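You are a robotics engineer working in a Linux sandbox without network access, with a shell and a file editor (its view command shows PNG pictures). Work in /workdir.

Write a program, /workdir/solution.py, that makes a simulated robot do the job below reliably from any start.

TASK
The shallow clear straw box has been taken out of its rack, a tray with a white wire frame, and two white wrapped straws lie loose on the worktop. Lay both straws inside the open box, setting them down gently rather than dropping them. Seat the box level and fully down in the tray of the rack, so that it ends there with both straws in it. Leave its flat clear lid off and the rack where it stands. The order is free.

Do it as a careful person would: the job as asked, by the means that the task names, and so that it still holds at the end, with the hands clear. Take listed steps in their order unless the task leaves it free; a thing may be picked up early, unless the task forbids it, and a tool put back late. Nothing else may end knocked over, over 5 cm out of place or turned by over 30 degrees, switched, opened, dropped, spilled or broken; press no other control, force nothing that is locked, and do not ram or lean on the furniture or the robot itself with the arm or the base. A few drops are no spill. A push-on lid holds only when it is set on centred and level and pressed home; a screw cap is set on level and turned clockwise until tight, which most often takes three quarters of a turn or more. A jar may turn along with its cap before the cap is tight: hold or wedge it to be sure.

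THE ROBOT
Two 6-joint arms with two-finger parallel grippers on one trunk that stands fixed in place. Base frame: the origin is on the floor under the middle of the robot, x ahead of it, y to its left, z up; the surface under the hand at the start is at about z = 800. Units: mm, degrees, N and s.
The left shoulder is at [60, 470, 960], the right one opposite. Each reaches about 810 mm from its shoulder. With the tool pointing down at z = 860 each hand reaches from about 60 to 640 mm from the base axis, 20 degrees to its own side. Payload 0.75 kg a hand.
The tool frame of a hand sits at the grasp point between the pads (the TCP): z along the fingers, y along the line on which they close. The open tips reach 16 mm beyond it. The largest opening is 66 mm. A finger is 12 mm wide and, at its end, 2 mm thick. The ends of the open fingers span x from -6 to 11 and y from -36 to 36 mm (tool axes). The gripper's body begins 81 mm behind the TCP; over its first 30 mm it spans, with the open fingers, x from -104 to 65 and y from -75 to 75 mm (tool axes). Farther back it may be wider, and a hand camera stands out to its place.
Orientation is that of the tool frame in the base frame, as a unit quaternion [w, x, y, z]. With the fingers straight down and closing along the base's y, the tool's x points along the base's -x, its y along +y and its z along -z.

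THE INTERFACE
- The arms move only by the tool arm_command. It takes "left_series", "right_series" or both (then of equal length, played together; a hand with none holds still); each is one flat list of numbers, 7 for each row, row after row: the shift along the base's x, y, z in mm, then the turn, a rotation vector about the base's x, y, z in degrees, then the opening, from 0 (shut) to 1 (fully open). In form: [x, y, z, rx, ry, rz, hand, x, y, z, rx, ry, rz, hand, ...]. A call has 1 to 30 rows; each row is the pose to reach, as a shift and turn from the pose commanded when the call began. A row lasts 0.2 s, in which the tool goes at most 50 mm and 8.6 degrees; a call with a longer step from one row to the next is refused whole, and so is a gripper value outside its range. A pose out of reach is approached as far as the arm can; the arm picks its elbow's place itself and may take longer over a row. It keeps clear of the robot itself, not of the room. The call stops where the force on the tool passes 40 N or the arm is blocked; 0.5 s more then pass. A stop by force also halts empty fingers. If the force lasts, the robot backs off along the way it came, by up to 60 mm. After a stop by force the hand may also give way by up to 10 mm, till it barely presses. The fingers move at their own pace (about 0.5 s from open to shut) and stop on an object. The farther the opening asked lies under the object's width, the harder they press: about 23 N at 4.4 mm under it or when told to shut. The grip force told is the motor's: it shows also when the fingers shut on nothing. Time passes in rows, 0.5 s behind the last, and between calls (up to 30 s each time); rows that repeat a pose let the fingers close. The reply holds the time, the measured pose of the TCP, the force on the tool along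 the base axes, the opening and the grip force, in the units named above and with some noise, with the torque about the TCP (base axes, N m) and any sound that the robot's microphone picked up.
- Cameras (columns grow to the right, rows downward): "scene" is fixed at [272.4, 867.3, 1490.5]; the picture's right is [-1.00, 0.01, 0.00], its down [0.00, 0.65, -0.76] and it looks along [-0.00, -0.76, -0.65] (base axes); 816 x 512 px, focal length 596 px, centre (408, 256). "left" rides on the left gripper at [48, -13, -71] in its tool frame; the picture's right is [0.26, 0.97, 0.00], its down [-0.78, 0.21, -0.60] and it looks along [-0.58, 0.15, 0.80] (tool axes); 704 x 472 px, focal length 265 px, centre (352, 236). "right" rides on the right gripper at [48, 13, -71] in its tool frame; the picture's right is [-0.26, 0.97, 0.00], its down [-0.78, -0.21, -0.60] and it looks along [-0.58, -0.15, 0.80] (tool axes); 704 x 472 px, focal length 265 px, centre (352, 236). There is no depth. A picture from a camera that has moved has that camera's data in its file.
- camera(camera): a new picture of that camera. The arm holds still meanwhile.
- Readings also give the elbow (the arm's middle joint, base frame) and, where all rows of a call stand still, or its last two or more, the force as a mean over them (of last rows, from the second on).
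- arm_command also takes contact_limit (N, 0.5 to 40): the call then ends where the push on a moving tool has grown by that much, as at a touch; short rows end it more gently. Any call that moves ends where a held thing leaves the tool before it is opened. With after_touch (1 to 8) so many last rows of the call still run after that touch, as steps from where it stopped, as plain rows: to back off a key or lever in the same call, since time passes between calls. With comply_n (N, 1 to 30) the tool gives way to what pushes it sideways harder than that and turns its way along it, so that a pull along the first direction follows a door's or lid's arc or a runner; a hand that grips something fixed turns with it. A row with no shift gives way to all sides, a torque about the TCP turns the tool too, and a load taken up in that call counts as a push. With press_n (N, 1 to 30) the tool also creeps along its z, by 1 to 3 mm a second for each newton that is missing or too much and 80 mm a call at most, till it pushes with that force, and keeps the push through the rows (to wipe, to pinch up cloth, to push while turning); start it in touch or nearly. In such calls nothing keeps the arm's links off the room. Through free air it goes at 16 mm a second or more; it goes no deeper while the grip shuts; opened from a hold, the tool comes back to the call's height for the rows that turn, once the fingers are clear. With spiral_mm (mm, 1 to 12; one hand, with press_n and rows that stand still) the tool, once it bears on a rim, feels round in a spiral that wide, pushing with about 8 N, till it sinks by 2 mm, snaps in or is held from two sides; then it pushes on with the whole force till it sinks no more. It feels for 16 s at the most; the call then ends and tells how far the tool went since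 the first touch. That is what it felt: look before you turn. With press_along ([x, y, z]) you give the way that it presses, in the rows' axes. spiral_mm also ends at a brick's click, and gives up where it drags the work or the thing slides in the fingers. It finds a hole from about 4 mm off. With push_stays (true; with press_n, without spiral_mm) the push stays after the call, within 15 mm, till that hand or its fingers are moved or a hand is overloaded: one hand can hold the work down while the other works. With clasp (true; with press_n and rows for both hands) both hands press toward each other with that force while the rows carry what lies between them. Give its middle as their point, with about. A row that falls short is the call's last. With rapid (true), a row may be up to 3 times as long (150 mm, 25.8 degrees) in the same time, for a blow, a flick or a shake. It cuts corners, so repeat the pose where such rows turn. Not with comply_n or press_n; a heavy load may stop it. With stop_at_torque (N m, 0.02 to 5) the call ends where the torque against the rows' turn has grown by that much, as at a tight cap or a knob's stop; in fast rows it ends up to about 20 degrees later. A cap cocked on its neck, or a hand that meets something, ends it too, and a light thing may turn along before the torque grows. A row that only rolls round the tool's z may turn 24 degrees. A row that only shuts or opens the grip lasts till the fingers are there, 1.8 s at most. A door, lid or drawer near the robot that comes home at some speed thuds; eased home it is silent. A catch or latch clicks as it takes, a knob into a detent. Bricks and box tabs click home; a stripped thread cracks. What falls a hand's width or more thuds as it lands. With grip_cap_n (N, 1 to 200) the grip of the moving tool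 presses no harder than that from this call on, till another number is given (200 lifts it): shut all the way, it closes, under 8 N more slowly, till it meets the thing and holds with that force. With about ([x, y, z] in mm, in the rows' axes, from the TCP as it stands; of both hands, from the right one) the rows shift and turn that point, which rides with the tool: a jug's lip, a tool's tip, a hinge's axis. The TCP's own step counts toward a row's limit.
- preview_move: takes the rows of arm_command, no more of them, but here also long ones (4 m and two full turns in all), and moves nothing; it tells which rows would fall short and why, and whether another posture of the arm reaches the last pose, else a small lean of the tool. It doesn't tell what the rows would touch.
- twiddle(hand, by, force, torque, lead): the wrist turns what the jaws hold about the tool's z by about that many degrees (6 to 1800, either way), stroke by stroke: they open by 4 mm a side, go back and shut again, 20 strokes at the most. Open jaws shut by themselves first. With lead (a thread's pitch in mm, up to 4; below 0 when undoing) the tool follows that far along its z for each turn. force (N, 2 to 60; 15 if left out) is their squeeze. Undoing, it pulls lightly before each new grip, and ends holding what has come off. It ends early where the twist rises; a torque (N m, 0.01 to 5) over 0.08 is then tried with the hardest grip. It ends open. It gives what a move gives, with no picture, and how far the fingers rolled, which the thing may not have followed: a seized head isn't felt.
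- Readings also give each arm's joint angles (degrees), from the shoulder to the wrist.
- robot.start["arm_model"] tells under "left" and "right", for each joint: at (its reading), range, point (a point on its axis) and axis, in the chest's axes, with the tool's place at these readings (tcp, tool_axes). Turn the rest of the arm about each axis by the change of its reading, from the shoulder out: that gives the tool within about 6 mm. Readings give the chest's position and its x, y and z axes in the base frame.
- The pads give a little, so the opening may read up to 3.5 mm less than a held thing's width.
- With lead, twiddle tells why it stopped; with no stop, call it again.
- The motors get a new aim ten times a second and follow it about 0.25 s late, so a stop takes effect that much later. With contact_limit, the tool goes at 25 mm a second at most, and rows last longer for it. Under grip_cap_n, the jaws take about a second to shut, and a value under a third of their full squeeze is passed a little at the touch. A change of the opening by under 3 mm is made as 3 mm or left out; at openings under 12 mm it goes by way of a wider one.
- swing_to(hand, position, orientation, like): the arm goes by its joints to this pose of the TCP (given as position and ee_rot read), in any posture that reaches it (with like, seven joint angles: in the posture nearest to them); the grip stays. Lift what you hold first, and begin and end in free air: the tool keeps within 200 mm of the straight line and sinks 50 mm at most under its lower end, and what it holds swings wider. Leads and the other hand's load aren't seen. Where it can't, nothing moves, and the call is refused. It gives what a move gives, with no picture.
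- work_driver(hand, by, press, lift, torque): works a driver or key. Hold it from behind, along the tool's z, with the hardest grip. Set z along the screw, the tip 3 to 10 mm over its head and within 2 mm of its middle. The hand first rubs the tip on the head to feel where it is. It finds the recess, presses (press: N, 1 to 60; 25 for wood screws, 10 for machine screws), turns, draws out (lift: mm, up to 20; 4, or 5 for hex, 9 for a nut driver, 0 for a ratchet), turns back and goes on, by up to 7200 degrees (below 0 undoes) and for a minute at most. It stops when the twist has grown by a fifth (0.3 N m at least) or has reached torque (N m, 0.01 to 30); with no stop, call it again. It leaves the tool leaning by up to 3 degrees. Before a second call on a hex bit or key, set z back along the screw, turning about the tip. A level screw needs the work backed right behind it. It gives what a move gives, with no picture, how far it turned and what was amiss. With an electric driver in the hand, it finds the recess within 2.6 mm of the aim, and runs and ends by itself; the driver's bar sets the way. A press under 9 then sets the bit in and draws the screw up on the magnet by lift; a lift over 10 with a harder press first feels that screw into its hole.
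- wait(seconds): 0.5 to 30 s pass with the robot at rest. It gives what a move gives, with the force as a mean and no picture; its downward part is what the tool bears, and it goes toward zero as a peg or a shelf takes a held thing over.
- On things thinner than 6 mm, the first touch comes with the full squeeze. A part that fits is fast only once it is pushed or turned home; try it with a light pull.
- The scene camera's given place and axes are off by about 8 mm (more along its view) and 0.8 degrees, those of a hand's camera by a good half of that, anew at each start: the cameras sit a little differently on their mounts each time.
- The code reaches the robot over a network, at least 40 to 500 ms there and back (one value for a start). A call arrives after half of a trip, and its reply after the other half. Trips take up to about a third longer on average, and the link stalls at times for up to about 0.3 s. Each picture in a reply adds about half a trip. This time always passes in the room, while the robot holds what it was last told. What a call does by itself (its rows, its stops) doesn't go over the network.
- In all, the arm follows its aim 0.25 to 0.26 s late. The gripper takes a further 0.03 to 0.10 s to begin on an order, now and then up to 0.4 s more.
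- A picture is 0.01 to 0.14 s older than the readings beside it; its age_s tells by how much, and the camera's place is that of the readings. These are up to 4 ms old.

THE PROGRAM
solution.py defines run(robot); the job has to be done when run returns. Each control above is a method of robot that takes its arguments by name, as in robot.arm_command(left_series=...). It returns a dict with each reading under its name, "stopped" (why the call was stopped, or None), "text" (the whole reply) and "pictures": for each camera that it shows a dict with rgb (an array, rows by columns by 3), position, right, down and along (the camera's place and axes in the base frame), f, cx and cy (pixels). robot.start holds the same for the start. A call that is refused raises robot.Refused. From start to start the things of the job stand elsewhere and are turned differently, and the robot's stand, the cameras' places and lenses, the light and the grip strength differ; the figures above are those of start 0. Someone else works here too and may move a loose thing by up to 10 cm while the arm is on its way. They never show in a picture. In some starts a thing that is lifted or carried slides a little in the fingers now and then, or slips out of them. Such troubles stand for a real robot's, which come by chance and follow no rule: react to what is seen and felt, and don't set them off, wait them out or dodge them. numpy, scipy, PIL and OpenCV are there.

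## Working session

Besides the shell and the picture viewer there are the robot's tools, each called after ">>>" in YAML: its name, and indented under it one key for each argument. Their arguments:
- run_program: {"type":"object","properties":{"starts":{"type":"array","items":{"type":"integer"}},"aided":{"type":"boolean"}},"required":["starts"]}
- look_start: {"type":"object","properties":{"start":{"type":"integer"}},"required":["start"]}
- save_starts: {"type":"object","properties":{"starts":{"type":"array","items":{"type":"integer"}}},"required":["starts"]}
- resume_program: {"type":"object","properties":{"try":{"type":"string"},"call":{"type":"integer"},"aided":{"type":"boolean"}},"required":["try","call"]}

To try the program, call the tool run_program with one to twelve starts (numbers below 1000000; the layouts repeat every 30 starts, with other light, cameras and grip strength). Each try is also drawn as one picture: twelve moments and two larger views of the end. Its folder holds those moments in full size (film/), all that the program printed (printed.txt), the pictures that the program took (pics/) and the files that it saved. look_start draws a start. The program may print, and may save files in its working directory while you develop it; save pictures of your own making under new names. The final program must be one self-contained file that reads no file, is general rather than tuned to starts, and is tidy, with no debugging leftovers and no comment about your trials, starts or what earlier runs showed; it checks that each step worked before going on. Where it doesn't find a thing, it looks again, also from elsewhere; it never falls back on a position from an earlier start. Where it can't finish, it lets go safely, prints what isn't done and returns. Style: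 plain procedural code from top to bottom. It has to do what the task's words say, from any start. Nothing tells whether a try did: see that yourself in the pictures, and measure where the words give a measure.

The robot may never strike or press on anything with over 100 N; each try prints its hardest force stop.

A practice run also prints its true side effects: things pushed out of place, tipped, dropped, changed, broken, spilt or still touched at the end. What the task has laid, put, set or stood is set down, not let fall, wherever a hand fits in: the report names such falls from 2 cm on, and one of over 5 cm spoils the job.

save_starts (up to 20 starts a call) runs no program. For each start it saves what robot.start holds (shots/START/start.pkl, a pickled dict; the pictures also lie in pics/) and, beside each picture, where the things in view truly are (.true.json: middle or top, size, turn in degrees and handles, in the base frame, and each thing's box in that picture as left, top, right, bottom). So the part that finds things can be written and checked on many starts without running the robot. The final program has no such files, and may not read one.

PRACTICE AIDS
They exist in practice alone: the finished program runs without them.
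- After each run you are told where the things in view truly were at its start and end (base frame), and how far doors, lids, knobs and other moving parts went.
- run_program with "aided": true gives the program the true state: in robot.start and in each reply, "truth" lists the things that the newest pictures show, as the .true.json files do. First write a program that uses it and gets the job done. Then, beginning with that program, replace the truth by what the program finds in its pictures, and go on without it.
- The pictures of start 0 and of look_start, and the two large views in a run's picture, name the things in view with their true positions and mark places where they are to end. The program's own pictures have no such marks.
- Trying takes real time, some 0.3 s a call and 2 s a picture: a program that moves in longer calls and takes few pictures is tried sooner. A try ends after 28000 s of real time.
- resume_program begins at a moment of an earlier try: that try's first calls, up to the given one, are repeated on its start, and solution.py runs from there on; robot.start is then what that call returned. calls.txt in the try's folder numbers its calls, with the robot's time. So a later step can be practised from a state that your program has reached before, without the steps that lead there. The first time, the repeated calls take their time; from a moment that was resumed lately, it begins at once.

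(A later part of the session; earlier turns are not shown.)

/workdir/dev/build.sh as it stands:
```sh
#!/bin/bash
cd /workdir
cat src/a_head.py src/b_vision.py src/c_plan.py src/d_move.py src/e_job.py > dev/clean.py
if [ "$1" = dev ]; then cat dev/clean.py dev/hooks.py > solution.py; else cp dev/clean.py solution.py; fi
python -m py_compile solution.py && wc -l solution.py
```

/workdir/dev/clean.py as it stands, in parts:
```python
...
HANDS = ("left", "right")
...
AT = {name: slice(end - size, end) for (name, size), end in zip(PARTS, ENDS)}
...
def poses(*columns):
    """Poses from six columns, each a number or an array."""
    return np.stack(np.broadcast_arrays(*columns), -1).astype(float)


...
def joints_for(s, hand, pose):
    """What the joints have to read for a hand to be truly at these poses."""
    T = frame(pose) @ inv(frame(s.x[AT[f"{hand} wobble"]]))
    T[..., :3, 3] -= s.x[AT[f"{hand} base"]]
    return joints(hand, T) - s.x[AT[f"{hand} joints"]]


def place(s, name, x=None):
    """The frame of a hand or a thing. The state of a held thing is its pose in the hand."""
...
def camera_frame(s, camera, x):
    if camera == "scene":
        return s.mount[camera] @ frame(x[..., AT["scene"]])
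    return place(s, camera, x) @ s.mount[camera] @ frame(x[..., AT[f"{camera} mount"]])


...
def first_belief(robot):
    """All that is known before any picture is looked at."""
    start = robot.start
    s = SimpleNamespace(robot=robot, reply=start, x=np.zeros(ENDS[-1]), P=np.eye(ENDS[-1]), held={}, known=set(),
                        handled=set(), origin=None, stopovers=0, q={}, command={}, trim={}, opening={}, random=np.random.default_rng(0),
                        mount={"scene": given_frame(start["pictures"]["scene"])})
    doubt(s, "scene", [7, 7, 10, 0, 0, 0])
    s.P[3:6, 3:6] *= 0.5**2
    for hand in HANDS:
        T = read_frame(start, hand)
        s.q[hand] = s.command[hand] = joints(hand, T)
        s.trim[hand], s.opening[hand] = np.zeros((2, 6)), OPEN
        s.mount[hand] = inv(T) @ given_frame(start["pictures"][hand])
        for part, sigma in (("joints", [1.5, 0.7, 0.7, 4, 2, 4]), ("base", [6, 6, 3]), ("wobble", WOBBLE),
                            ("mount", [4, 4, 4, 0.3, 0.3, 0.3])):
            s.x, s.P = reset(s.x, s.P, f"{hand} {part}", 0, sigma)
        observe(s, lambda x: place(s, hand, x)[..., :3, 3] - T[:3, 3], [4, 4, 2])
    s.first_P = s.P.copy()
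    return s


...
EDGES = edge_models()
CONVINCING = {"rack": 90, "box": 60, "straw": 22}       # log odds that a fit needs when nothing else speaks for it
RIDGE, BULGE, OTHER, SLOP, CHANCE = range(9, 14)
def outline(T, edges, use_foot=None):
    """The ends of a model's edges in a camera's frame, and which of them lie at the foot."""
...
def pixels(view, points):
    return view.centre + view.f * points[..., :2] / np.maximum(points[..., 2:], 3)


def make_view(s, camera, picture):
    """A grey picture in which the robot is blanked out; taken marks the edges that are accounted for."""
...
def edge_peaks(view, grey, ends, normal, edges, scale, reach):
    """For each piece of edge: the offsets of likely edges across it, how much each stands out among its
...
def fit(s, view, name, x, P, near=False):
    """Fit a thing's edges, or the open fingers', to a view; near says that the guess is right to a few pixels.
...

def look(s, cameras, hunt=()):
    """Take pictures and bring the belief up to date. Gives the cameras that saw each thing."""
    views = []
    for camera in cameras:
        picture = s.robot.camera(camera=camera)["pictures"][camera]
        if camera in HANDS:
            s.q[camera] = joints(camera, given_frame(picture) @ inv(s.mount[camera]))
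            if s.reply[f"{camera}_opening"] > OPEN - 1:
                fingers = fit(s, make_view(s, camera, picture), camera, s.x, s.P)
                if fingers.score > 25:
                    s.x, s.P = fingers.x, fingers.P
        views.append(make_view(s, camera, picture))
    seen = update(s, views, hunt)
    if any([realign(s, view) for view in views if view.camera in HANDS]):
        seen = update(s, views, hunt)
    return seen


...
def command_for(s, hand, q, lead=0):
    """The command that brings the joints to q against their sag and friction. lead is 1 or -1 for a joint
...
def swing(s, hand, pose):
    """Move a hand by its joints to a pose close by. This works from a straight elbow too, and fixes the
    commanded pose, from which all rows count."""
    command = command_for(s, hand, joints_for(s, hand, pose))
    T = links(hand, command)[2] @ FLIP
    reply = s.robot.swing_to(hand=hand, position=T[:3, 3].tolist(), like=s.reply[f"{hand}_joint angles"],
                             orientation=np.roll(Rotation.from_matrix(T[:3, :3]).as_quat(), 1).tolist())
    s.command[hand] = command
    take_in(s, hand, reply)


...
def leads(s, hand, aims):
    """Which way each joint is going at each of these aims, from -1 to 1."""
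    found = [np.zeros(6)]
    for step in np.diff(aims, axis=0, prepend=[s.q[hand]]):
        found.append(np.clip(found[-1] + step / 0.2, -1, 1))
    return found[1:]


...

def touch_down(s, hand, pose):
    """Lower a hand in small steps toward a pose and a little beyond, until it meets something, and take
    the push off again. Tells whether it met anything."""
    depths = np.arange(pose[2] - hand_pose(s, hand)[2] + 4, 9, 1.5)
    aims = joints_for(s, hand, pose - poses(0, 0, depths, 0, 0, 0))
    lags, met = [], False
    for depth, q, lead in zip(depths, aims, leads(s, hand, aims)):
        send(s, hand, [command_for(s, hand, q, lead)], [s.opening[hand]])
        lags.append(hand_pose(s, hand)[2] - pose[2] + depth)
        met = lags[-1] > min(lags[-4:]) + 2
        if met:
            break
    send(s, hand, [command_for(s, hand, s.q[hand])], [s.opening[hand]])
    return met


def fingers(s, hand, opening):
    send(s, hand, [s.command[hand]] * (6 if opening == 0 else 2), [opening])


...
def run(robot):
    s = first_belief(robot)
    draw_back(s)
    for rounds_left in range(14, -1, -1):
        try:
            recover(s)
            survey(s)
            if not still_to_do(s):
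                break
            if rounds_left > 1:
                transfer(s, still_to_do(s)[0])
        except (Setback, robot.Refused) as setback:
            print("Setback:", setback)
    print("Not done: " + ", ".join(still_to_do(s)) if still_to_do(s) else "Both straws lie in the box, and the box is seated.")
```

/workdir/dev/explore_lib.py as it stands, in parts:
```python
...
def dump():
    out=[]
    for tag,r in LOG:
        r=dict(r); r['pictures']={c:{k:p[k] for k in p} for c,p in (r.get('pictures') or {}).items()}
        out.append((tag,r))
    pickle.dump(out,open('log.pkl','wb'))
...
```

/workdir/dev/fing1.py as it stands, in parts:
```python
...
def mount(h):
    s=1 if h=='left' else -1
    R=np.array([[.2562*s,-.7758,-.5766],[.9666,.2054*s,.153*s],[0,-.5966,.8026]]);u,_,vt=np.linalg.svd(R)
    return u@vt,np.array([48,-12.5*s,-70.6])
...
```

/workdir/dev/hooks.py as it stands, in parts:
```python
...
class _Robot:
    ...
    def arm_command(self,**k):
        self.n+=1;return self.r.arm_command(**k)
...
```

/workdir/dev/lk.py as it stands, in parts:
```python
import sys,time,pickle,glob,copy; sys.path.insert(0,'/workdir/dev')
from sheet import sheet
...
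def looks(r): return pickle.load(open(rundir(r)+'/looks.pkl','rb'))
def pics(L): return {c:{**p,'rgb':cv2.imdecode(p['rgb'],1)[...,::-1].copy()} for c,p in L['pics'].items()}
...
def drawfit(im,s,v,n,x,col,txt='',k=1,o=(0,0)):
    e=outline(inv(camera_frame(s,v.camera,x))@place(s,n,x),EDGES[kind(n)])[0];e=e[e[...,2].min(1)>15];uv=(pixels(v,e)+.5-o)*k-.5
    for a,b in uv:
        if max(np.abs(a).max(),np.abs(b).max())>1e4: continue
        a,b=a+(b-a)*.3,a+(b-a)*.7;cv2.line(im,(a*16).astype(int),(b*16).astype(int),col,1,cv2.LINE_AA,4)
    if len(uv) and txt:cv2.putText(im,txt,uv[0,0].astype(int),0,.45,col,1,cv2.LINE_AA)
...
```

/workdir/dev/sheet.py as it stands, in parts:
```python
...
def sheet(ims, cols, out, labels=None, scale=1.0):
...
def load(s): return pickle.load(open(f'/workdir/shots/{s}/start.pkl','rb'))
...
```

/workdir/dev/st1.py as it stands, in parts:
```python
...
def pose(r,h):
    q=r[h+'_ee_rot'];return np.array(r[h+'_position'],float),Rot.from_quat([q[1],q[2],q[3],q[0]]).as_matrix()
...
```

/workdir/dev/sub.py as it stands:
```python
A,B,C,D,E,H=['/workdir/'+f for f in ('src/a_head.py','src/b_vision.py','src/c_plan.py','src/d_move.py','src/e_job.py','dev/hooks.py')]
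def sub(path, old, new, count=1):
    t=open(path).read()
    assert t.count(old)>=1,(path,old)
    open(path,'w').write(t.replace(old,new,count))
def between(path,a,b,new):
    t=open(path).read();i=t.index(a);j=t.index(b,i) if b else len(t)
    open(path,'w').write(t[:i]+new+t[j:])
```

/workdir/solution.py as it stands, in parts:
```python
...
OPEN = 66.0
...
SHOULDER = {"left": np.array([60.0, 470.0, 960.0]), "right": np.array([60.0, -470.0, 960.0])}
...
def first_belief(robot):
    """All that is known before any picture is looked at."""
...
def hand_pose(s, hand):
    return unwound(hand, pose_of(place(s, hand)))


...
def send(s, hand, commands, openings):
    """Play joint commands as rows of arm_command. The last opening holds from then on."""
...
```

>>> run_program:
  starts: [0]
  aided: true

```text
start 0: the program ran to its end; ended at 4 s after 9 calls; force stops 0; side effects: none; picture: runs/027_start0/film.png
truly, at the start (base frame, mm): wrapped straw middle [271.0, 240.0, 803.0], turned -58.0 degrees; clear straw box middle [450.0, 151.0, 820.0], turned -177.0 degrees; wrapped straw middle [439.0, 387.0, 803.0], turned -169.0 degrees; cup rack top [443.0, -75.0, 804.0], turned -100.0 degrees; cup rack middle [464.0, -79.0, 904.0], turned -100.0 degrees; bottle cap middle [616.0, 491.0, 917.0], turned -30.0 degrees; bottle cap middle [671.0, 449.0, 954.0], turned -20.0 degrees
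truly, at the end (base frame, mm): wrapped straw middle [271.0, 240.0, 803.0], turned -58.0 degrees; clear straw box middle [450.0, 151.0, 820.0], turned -177.0 degrees; wrapped straw middle [439.0, 387.0, 803.0], turned -169.0 degrees; cup rack top [443.0, -75.0, 804.0], turned -100.0 degrees; cup rack middle [464.0, -79.0, 904.0], turned -100.0 degrees; bottle cap middle [616.0, 491.0, 917.0], turned -30.0 degrees; bottle cap middle [671.0, 449.0, 954.0], turned -20.0 degrees
up every row is in reach
flat every row is in reach
d3 every row is in reach
d8 every row is in reach
d15 every row is in reach
out right hand would fall short: row 1 (row 1: the arm is stretched; short by 10.0 mm and 0.0 degrees; another posture of the arm reaches the last pose)
outd right hand would fall short: row 1 (row 1: the arm is stretched; short by 10.0 mm and 0.0 degrees; another posture of the arm reaches the last pose)
jump every row is in reach
None [57.2, 54.7, 0.0, 1.9, -0.1, 126.6, 57.2] [340.6, -34.3, 1050.8] 3.8 ce: [4.1, 5.1, -3.8]
right_wrist_torque: [0.35, -0.12, 0.08]
right_opening: 66.0
right_grasp_force: 0.0
right_joint angles: [57.2, 54.7, 0.0, 1.9, -0.1, 126.6, 57.2]
right_elbow: [211.1, -234.9, 1085.0]
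chest position: [0.0, 0.1, 960.0]
chest axes: [[1.0, 0.0, 0.0], [0.0, 1.0, 0.0], [0.0, 0.0, 1.0]]
```

```bash
cd /workdir && cat > dev/ex5.py <<'E'

def run(robot):
    s=first_belief(robot);hand='right'
    start=hand_pose(s,hand);u=(SHOULDER[hand]-start[:3])[:2];u/=norm(u)
    at=np.zeros(2)
    def go(name,*steps):
        rows=[float(v) for a,z in steps for v in ((a-at[0])*u[0],(a-at[0])*u[1],z-at[1],0,0,0,1)]
        r=robot.arm_command(right_series=rows);at[:]=steps[-1]
        print(name,steps[-1],r['stopped'],np.array(r['right_joint angles'])[[1,3,5]],r['right_position'])
    go('still',(0,0))
    for name,st in dict(flat=[(3,0)],down=[(0,-4)],out=[(-6,0),(-6,0),(0,0),(3,0)],up=[(-10,30),(-10,30),(5,20),(15,18)],downin=[(3,-4),(6,-4)]).items():
        go(name,*st);go('  back',(0,0),(0,0))
E
dev/build.sh && cat dev/ex5.py >> solution.py
```

```text
1181 solution.py
```

>>> run_program:
  starts: [0]
  aided: true

```text
start 0: the program ran to its end; ended at 11 s after 11 calls; force stops 0; side effects: none; picture: runs/028_start0/film.png
truly, at the start (base frame, mm): wrapped straw middle [271.0, 240.0, 803.0], turned -58.0 degrees; clear straw box middle [450.0, 151.0, 820.0], turned -177.0 degrees; wrapped straw middle [439.0, 387.0, 803.0], turned -169.0 degrees; cup rack top [443.0, -75.0, 804.0], turned -100.0 degrees; cup rack middle [464.0, -79.0, 904.0], turned -100.0 degrees; bottle cap middle [616.0, 491.0, 917.0], turned -30.0 degrees; bottle cap middle [671.0, 449.0, 954.0], turned -20.0 degrees
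truly, at the end (base frame, mm): wrapped straw middle [271.0, 240.0, 803.0], turned -58.0 degrees; clear straw box middle [450.0, 151.0, 820.0], turned -177.0 degrees; wrapped straw middle [439.0, 387.0, 803.0], turned -169.0 degrees; cup rack top [443.0, -75.0, 804.0], turned -100.0 degrees; cup rack middle [464.0, -79.0, 904.0], turned -100.0 degrees; bottle cap middle [616.0, 491.0, 917.0], turned -30.0 degrees; bottle cap middle [671.0, 449.0, 954.0], turned -20.0 degrees
still (0, 0) None [ 54.9   6.1 118.8] [353.7, -13.7, 1029.1]
flat (3, 0) None [ 56.8   2.1 121.2] [352.3, -15.6, 1029.7]
  back (0, 0) None [ 56.7   6.6 118.7] [354.6, -11.9, 1010.4]
down (0, -4) None [ 56.8   3.  120.3] [353.6, -13.8, 1026.0]
  back (0, 0) None [ 56.4   7.  118.5] [354.6, -12.1, 1010.7]
out (3, 0) None [ 56.4   7.1 118.4] [354.7, -12.0, 1010.8]
  back (0, 0) None [ 56.    8.4 117.5] [355.5, -10.8, 1008.9]
up (15, 18) None [ 55.9   8.4 117.5] [355.5, -10.8, 1009.0]
  back (0, 0) None [ 55.6  10.  115.7] [357.4, -7.5, 1005.0]
downin (6, -4) None [ 58.4   2.  120.4] [354.9, -11.5, 1014.9]
  back (0, 0) None [ 58.5   3.4 118.9] [356.9, -8.3, 1007.5]
```

```bash
cd /workdir && cat > dev/ex5.py <<'E'

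def run(robot):
    s=first_belief(robot);hand='right'
    q=s.q[hand].copy();print(q)
    def go(name,*steps):
        send(s,hand,[q+[0,a,b,0,c,0] for a,b,c in steps],[OPEN]);r=s.reply
        print(name,r['stopped'],np.array(r['right_joint angles'])[[1,3,5]],r['right_position'])
    b=q[2]
    go('flip',(b/2,-b,b/2+7),(-2,4,5),(-6,10,0))
    go('straight',(b/2-2,-b,b/2+2),(b/2-2,-b,b/2+2))
    go('wrong',(b/2-2,-b,b/2-5),(-4,4,-5),(-4,4,-5))
    go('straight',(b/2-2,-b,b/2-5),(b/2-2,-b,b/2-5))
    go('flip',(b/2-2,-b,b/2+2),(-4,4,5),(-7,10,0))
E
dev/build.sh && cat dev/ex5.py >> solution.py
```

```text
1181 solution.py
```

>>> run_program:
  starts: [0]
  aided: true

```text
start 0: the program ran to its end; ended at 6 s after 5 calls; force stops 0; side effects: none; picture: runs/029_start0/film.png
truly, at the start (base frame, mm): wrapped straw middle [271.0, 240.0, 803.0], turned -58.0 degrees; clear straw box middle [450.0, 151.0, 820.0], turned -177.0 degrees; wrapped straw middle [439.0, 387.0, 803.0], turned -169.0 degrees; cup rack top [443.0, -75.0, 804.0], turned -100.0 degrees; cup rack middle [464.0, -79.0, 904.0], turned -100.0 degrees; bottle cap middle [616.0, 491.0, 917.0], turned -30.0 degrees; bottle cap middle [671.0, 449.0, 954.0], turned -20.0 degrees
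truly, at the end (base frame, mm): wrapped straw middle [271.0, 240.0, 803.0], turned -58.0 degrees; clear straw box middle [450.0, 151.0, 820.0], turned -177.0 degrees; wrapped straw middle [439.0, 387.0, 803.0], turned -169.0 degrees; cup rack top [443.0, -75.0, 804.0], turned -100.0 degrees; cup rack middle [464.0, -79.0, 904.0], turned -100.0 degrees; bottle cap middle [616.0, 491.0, 917.0], turned -30.0 degrees; bottle cap middle [671.0, 449.0, 954.0], turned -20.0 degrees
[ 5.72573528e+01  6.24282419e+01  3.57543681e+00 -6.11652220e-02
  1.14505743e+02  5.71176384e+01]
flip None [ 49.2  19.6 117.2] [343.8, -28.8, 1020.7]
straight None [ 48.   16.9 115.5] [348.6, -21.5, 1043.7]
wrong None [ 48.1  16.9 110.5] [357.8, -6.7, 1044.2]
straight None [ 48.9  14.3 110.3] [360.4, -2.6, 1049.3]
flip None [ 47.1  21.6 116.3] [342.6, -30.9, 1030.6]
```

```bash
cd /workdir && cat > /tmp/e.py <<'E'
import sys; sys.path.insert(0,'/workdir/dev')
from sub import *
between(D,'def touch_down(','def fingers(', '''def touch_down(s, hand, pose):
    """Lower a hand in small steps toward a pose and a little beyond, until it lags or the force rises,
    and take the push off again. Tells whether it met anything."""
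    depths = np.arange(pose[2] - hand_pose(s, hand)[2] + 3, 9, 1.1)
    aims = joints_for(s, hand, pose - poses(0, 0, depths, 0, 0, 0))
    lags, pushes, met = [], [], False
    for depth, q, lead in zip(depths, aims, leads(s, hand, aims)):
        send(s, hand, [command_for(s, hand, q, lead)], [s.opening[hand]])
        lags.append(hand_pose(s, hand)[2] - pose[2] + depth)
        pushes.append(s.reply[f"{hand}_ft_force"][2])
        met = lags[-1] > min(lags[-5:]) + 2.2 or len(pushes) > 3 and pushes[-1] > np.median(pushes[-6:-1]) + 3.5
        if met:
            break
    send(s, hand, [command_for(s, hand, s.q[hand])], [s.opening[hand]])
    return met


''')
sub(D,'''    """Move a hand by its joints to a pose close by. This works from a straight elbow too, and fixes the
    commanded pose, from which all rows count."""''','''    """Move a hand to a pose close by. This fixes the commanded pose, from which all rows count."""''')
sub(E,'''    for hand in HANDS:
        start = hand_pose(s, hand)
        inward''','''    for hand in HANDS:
        q = s.q[hand]
        if q[2] < 12:                                   # tipping the wrist first makes a straight elbow fold the right way
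            straight = q + q[2] * np.array([0, 0.5, -1, 0, 0.5, 0])
            send(s, hand, straight + [[0, 0, 0, 0, 7, 0], [0, -5, 8, 0, 3, 0], [0, -11, 16, 0, -3, 0]], [OPEN])
        start = hand_pose(s, hand)
        inward''')
E
python /tmp/e.py; cat > dev/fv.py <<'E'
import sys; sys.path.insert(0,'/workdir/dev')
from lk import *
ims=[];lab=[]
for i,c in ((2,'left'),(7,'right'),(19,'left'),(22,'right')):
    st=pickle.load(open('/workdir/shots/%d/start.pkl'%i,'rb'));s=first_belief(SimpleNamespace(start=st));p=st['pictures'][c]
    v=make_view(s,c,p);f=fit(s,v,c,s.x,s.P);print(i,c,f.score,f.x[AT[c+' mount']])
    o=(60,130);k=1.5
    im=cv2.resize(p['rgb'][130:,60:644],None,fx=k,fy=k,interpolation=cv2.INTER_CUBIC);im=(255*(im/255)**.55).astype(np.uint8)
    drawfit(im,s,v,c,f.x,(255,255,0),k=k,o=o);ims.append(im);lab.append('%d %s'%(i,c))
sheet(ims,2,'/workdir/dev/v.png',lab,1)
E
python dev/fv.py
```

```text
2 left 88.06932883981534 [ 5.6 -0.1 -3.5 -0.3  0.1  0.1]
7 right 69.49566955134642 [-1.   0.2  2.1  0.3  0.5 -0.1]
19 left 90.81735177324877 [ 1.9  0.6 -5.6 -0.5 -0.5 -0.3]
22 right 63.95558717582774 [ 0.3  3.5  3.2 -0.3 -0.2 -0.4]
```

View /workdir/dev/v.png

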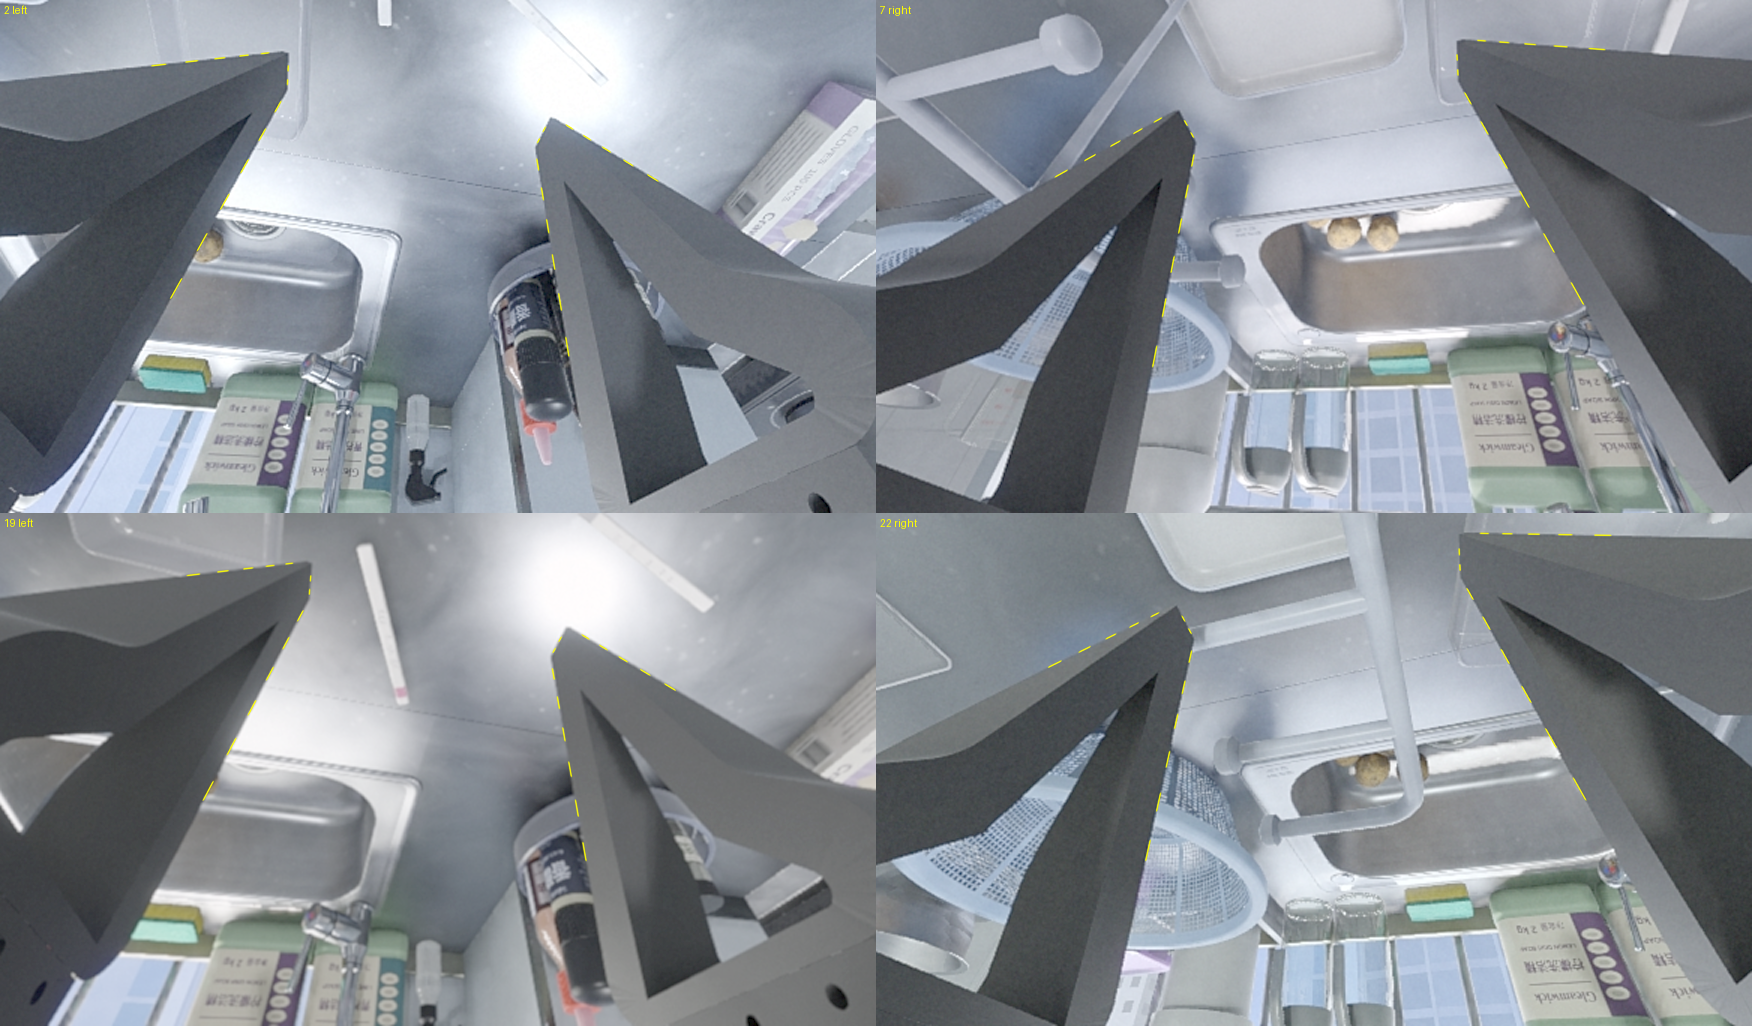

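```bash
cd /workdir && cat > dev/fv2.py <<'E'
import sys; sys.path.insert(0,'/workdir/dev')
from lk import *
np.set_printoptions(precision=2)
OUT={}
for c in HANDS:
    R=[];M=[];S=[]
    for i in range(40):
        st=pickle.load(open('/workdir/shots/%d/start.pkl'%i,'rb'));s=first_belief(SimpleNamespace(start=st));p=st['pictures'][c]
        v=make_view(s,c,p);f=fit(s,v,c,s.x,s.P);S.append(f.score);M.append(f.x[AT[c+' mount']])
        e=EDGES[c];ends=outline(inv(camera_frame(s,c,f.x))@place(s,c,f.x),e)[0];uv=pixels(v,ends)
        n=(uv[:,1]-uv[:,0])[:,::-1]*[1,-1];n/=norm(n,axis=1)[:,None]
        found,gain,seen=edge_peaks(v,60*np.log(v.whole+30),uv,n,e,np.ones(len(e)),6)
        R.append(np.where(gain[:,0]>3,found[:,0],np.nan))
        OUT[c,i]=(v.f,v.centre,s.mount[c],uv.mean(1)+n*R[-1][:,None],f.x[AT[c+' mount']],st[c+'_opening'])
    R=np.array(R);M=np.array(M)
    print(c,'scores',np.sort(S).astype(int));print(' mount mean',M.mean(0),'sd',M.std(0),'max',np.abs(M).max(0));print(' res',np.nanmedian(R,0));print(' sd',np.nanstd(R,0))
pickle.dump(OUT,open('/workdir/dev/e2.pkl','wb'))
E
python dev/fv2.py
```

```text
left scores [ 57  60  62  65  66  68  69  69  70  70  72  74  74  75  75  76  77  78  78  79  79  80  80  80  80  81  81  82  82  83  84  86  86  87  88  88  89  90  95 102]
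 mount mean [ 1.38  0.37 -0.98 -0.08 -0.08 -0.12] sd [2.67 2.65 5.68 0.28 0.22 0.22] max [ 6.84  6.35 14.31  0.8   0.51  0.61]
 res [-0.22 -0.12 -0.02  0.04  0.1   0.12  0.11  0.13  0.02 -0.34 -0.66 -0.75 -0.34  0.02  0.02  0.   -0.04 -0.06  0.04  0.12 -0.21 -0.1   0.04  0.05  0.   -0.03]
 sd [0.85 0.64 0.08 0.07 0.8  0.56 0.08 0.12 3.37 4.81 4.96 3.15 1.5  0.51 0.07 0.06 0.07 0.14 0.5  0.53 0.12 0.11 0.08 0.06 0.09 0.92]
right scores [43 47 53 53 54 54 56 58 60 61 63 63 65 65 65 66 66 67 67 68 68 69 69 69 70 71 73 74 75 75 76 76 78 78 78 78 79 81 85 86]
 mount mean [ 0.85 -0.37  0.22  0.05  0.01 -0.02] sd [2.61 2.56 5.04 0.27 0.23 0.21] max [ 6.32  9.67 13.56  0.74  0.5   0.6 ]
 res [-0.   -0.01 -0.01 -0.02 -0.04  0.09 -0.01 -0.11 -0.07  0.    0.03 -0.04 -0.08  0.18  0.02 -0.   -0.01  0.    0.05  0.02 -0.02 -0.03 -0.06 -0.04 -0.02  0.01]
 sd [0.13 0.07 0.05 0.07 0.13 2.83 0.4  0.8  0.69 0.08 0.12 4.52 4.27 2.44 4.16 5.22 4.96 5.29 0.51 0.73 0.77 1.49 1.08 1.01 0.11 0.09]
```

```bash
cd /workdir && cat > /tmp/e.py <<'E'
import sys; sys.path.insert(0,'/workdir/dev')
from sub import *
sub(A,'("mount", [4, 4, 4, 0.3, 0.3, 0.3])','("mount", [3, 3, 6, 0.3, 0.3, 0.3])')
E
python /tmp/e.py; cat > dev/fv3.py <<'E'
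import sys; sys.path.insert(0,'/workdir/dev')
from lk import *
np.set_printoptions(precision=1)
for r in ('24s0','24s2','24s3','24s7','24s19','24s22','23s15'):
    n=int(r.split('s')[1]);st=pickle.load(open('/workdir/shots/%d/start.pkl'%n,'rb'));LL=looks(r)
    for c in HANDS:
        s=first_belief(SimpleNamespace(start=st));out=[]
        f=fit(s,make_view(s,c,st['pictures'][c]),c,s.x,s.P);m0=f.x[AT[c+' mount']];print(r,c,'start %.0f'%f.score,m0,end=' | ')
        for L in LL[:14]:
            if c in L['cameras'] and L['before']['reply'][c+'_opening']>65:
                g=fit(s,make_view(s,c,pics(L)[c]),c,s.x,s.P);print('%.0f/%.1f'%(g.score,norm((g.x[AT[c+' mount']]-m0)[:3])),end=' ')
        print()
E
python dev/fv3.py
```

```text
24s0 left start 66 [ 1.1  0.  -2.   0.2  0.1 -0.1] | 45/0.8 42/0.3 64/0.1 32/0.4 36/9.2 78/0.7 71/0.7 57/0.6 41/0.7 55/0.4 67/0.6 
24s0 right start 71 [ -1.9  -2.2 -10.3   0.3  -0.1   0. ] | 58/0.7 52/0.6 53/0.6 59/0.5 
24s2 left start 88 [ 5.5 -0.1 -3.5 -0.3  0.1  0.1] | 41/10.1 83/0.5 78/0.3 58/1.1 54/1.0 85/1.0 54/1.2 82/1.0 83/0.9 58/0.8 79/0.4 84/0.3 53/0.5 83/0.3 
24s2 right start 86 [ 3.1  0.5  1.4 -0.1  0.4 -0. ] | 78/0.3 78/0.3 79/0.3 79/0.3 79/0.3 
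24s3 left start 71 [3.  1.  8.  0.2 0.4 0.1] | 67/0.1 83/0.1 88/0.1 73/0.1 69/0.2 79/0.2 75/0.1 74/0.3 80/0.2 76/0.1 70/0.3 75/0.4 75/0.5 
24s3 right start 60 [-2.5 -2.1  8.1  0.3 -0.  -0. ] | 75/0.1 74/0.1 74/0.1 74/0.1 
24s7 left start 70 [ 2.7  2.1  3.7  0.3 -0.  -0. ] | 69/0.2 85/0.2 85/0.3 57/0.2 81/0.4 88/0.3 68/0.2 77/0.3 84/0.4 79/0.1 65/0.1 
24s7 right start 70 [-1.   0.2  2.1  0.3  0.5 -0.1] | 74/0.3 71/0.2 71/0.2 68/0.4 
24s19 left start 91 [ 1.9  0.6 -5.6 -0.5 -0.5 -0.3] | 60/0.9 48/0.9 58/0.8 57/1.1 56/1.2 67/0.8 86/0.8 87/0.5 62/1.2 56/1.0 
24s19 right start 53 [ 4.2 -4.4  1.4 -0.  -0.4  0.1] | 67/0.5 61/0.5 63/0.5 41/0.5 77/0.3 
24s22 left start 61 [-1.2 -4.9 -5.3 -0.8 -0.3  0.2] | 27/8.2 40/0.4 45/0.5 33/0.5 40/0.2 61/0.2 46/0.3 58/0.7 40/0.8 47/0.7 69/0.6 
24s22 right start 64 [ 0.3  3.5  3.2 -0.3 -0.2 -0.4] | 77/0.3 75/0.3 76/0.2 67/0.2 
23s15 left start 86 [ 1.9  2.   9.9  0.1 -0.2 -0.4] | 81/0.2 74/0.2 87/0.2 89/0.2 73/0.0 91/0.1 95/0.1 72/0.0 
23s15 right start 77 [ 1.7  2.7 -3.1 -0.1  0.3 -0.1] | 79/0.3 79/0.3 79/0.3 90/0.1 78/0.1 80/0.2 
```

```bash
cd /workdir && cat > /tmp/e.py <<'E'
import sys; sys.path.insert(0,'/workdir/dev')
from sub import *
sub(B,'''def look(s, cameras, hunt=()):''','''def fit_fingers(s, hand, picture):
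    """Learn from the open fingers in a hand's picture how the camera sits on the hand."""
    if s.reply[f"{hand}_opening"] > OPEN - 1:
        fingers = fit(s, make_view(s, hand, picture), hand, s.x, s.P)
        if fingers.score > CONVINCING["fingers"]:
            s.x, s.P = fingers.x, fingers.P


def look(s, cameras, hunt=()):''')
sub(B,'''            if s.reply[f"{camera}_opening"] > OPEN - 1:
                fingers = fit(s, make_view(s, camera, picture), camera, s.x, s.P)
                if fingers.score > 25:
                    s.x, s.P = fingers.x, fingers.P
        views''','''            fit_fingers(s, camera, picture)
        views''')
sub(B,'CONVINCING = {"rack": 90, "box": 60, "straw": 22}       # log odds that a fit needs when nothing else speaks for it','CONVINCING = {"rack": 90, "box": 60, "straw": 22, "fingers": 45}    # log odds that a fit needs to stand alone')
sub(E,'''    s = first_belief(robot)
''','''    s = first_belief(robot)
    for hand in HANDS:
        fit_fingers(s, hand, robot.start["pictures"][hand])
''')
E
python /tmp/e.py; cat > dev/fv.py <<'E'
import sys; sys.path.insert(0,'/workdir/dev')
from lk import *
R=[]
for i in range(40):
  for c in HANDS:
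    st=pickle.load(open('/workdir/shots/%d/start.pkl'%i,'rb'));s=first_belief(SimpleNamespace(start=st));p=st['pictures'][c]
    v=make_view(s,c,p);f=fit(s,v,c,s.x,s.P)
    o=(60,130);k=1
    im=(255*(p['rgb'][130:400,60:644]/255)**.55).astype(np.uint8)
    drawfit(im,s,v,c,f.x,(255,255,0),k=k,o=o);R.append((f.score,im,'%d %s %.0f'%(i,c,f.score)))
R.sort(key=lambda r:r[0])
sheet([r[1] for r in R[:6]],2,'/workdir/dev/v.png',[r[2] for r in R[:6]],1)
E
python dev/fv.py
```

```text
(no output)
```

View /workdir/dev/v.png

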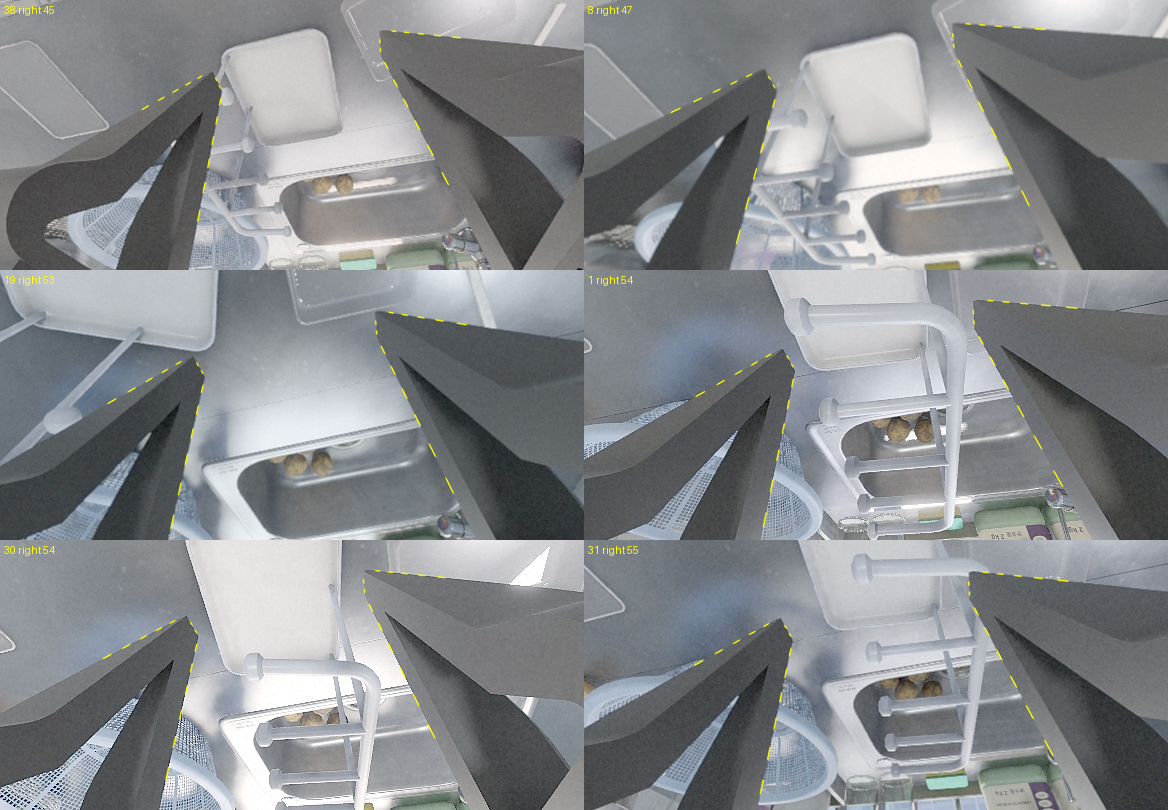

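```bash
cd /workdir && export OMP_NUM_THREADS=1 OPENBLAS_NUM_THREADS=1; sed -n '5,22p' runs/024_start7/trace.txt | cut -c1-200; grep -n "!" -B12 runs/024_start7/trace.txt | grep -v "^[0-9]*-     \(rack\|box\)" | cut -c1-200 | head -50; python dev/lk.py 24s7:0
```

```text
#7 LOOK 0 ['scene', 'left', 'right'] hunt ['rack', 'box', 'first straw', 'second straw'] 17.2s
     rack   slr [ 369.4 -129.5  800.1   90.5    0.1    0. ]  309 312 194 63 83 70 48 44 16 ERR [  8.4 -15.5   0.1  -0.5   0. ]
     box    s-r [404.5  24.5 799.6  89.8   0.3   0. ]  39 74 34 13 -14 ERR [  4.5 -15.4  -0.4  -0.2   0. ]
     first  sl- [322.6 305.5 800.3  13.3  -0.   -0.3]  69 69 69 76 76 76 15 ERR [5.6 6.5 0.3 0.3 0. ]
     second -l- [464.1 146.7 800.1  88.1  -0.   -0.4]  1 2 8 32 29 32 17 ERR [30.1  0.7  0.1 -1.9  0. ]
CHOOSE first straw ('2.2', 'left', array([  0. ,  -3. ,  15.7, -90. ,  -0. ,   0. ]), array([404.5,  38.5, 803.5,  69.8,   0.3,  -0.1])) 1.2s
#8 move l [329.7 313.9 946.8 -89.5   5.8   0. ] err [-5.6 -4.1  0.3 -0.8 -0.1  0.1]  F [-4.0, 2.5, -1.6] op 66.1 0.1 t 35.6
#10 LOOK 1 ['left', 'scene'] hunt ['first straw'] 1.7s
     rack   sl- [ 364.1 -131.7  800.2   90.7    0.1    0.1]  t243/1.0 ERR [  3.1 -17.6   0.2  -0.3   0. ]
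     box    s-- [399.   22.3 799.6  89.9   0.5   0.1]  t61/1.0 ERR [ -0.9 -17.5  -0.4  -0.1   0. ]
     first  sl- [316.7 303.9 800.3  13.2  -0.   -0.1]  t86/1.0 74 52 67 68 68 68 ERR [-0.3  5.   0.3  0.2  0. ]
     second -l- [433.1 147.5 800.   88.8  -0.    0. ]  t12/1.0 22 17 8 3 3 6 ERR [-0.9  1.5  0.  -1.2  0. ]
#11 move l [317.4 301.  861.  -76.8  -0.1   0. ] err [-2.5  0.1  1.8 -0.3 -0.4  0.2]  F [-1.6, 1.5, 0.8] op 66.1 0.1 t 39.9
#13 LOOK 2 ['left', 'scene'] hunt ['first straw'] 1.1s
     rack   sl- [ 364.9 -131.1  799.6   90.7    0.1    0.2]  t227/1.0 ERR [  3.9 -17.1  -0.4  -0.3   0. ]
     box    sl- [401.6  23.5 800.5  90.   -0.2  -0.1]  t111/1.0 ERR [  1.6 -16.6   0.5  -0.    0. ]
     first  sl- [317.5 304.1 800.   13.1  -0.   -0.1]  t54/0.6 41 41 41 50 26 9 ERR [ 0.5  5.1 -0.   0.1  0. ]
     second -l- [433.6 147.7 800.   88.8  -0.1   0. ]  t25/1.0 ERR [-0.4  1.7  0.  -1.2  0. ]
77-     first  --- [387.9  25.4 845.   67.1  -2.5  -1.4] left t1/0.4 t6/0.3 ERR [ 14.8 -13.7  -2.   -2.9   4. ]
78-     second sl- [436.5 141.1 800.5  89.3  -0.   -0.2]  t9/1.0 9 18 18 16 t34/1.0 ERR [ 2.4 -4.9  0.5 -0.7  0. ]
79-#57 move l [401.8  36.8 866.2 -20.1  -0.2  -0. ] err [-0.1  1.8 -6.   0.1  0.8  0.3]  F [-7.4, 8.0, -3.9] op 11.0 3.1 t 121.9
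80-#58 move l [401.8  36.8 866.2 -20.1  -0.2  -0. ] err [ 0.8 -0.8 -1.8  0.1 -0.1  0.1]  F [-3.9, 6.0, -4.7] op 11.0 2.5 t 123.7
81-#60 LOOK 7 ['left', 'scene'] hunt [] 0.4s
84-     first  --- [400.   38.1 846.3  70.   -0.1   0.1] left t9/0.4 ERR [ 15.  -10.9  -3.7  -3.    6. ]
85-     second sl- [435.7 140.9 800.6  89.4   0.   -0.1]  t34/1.0 ERR [ 1.7 -5.1  0.6 -0.6  0. ]
86-#61 move l [401.9  36.4 866.1 -20.2  -0.2  -0.1] err [ 0.5  0.2 -0.4 -0.1 -0.  -0.2]  F [16.0, -19.6, 1.2] op 11.0 2.7 t 126.1
87-#62 move l [401.9  36.4 832.1 -20.2  -0.2  -0.1] err [ 0.2 -1.6  7.9 -0.1 -0.8 -0.3]  F [10.8, -13.4, 2.0] op 11.0 2.7 t 128.5
88-#63 move l [401.9  36.4 832.1 -20.2  -0.2  -0.1] err [-0.6  0.2  1.6  0.1 -0.1 -0.1]  F [-11.3, 14.9, -1.5] op 11.0 3.5 t 130.3
89:   ! move Setback('the left arm was stopped: stopped in row 9 (left hand): the held thing left the tool; the commanded pose is now the measured one')
```

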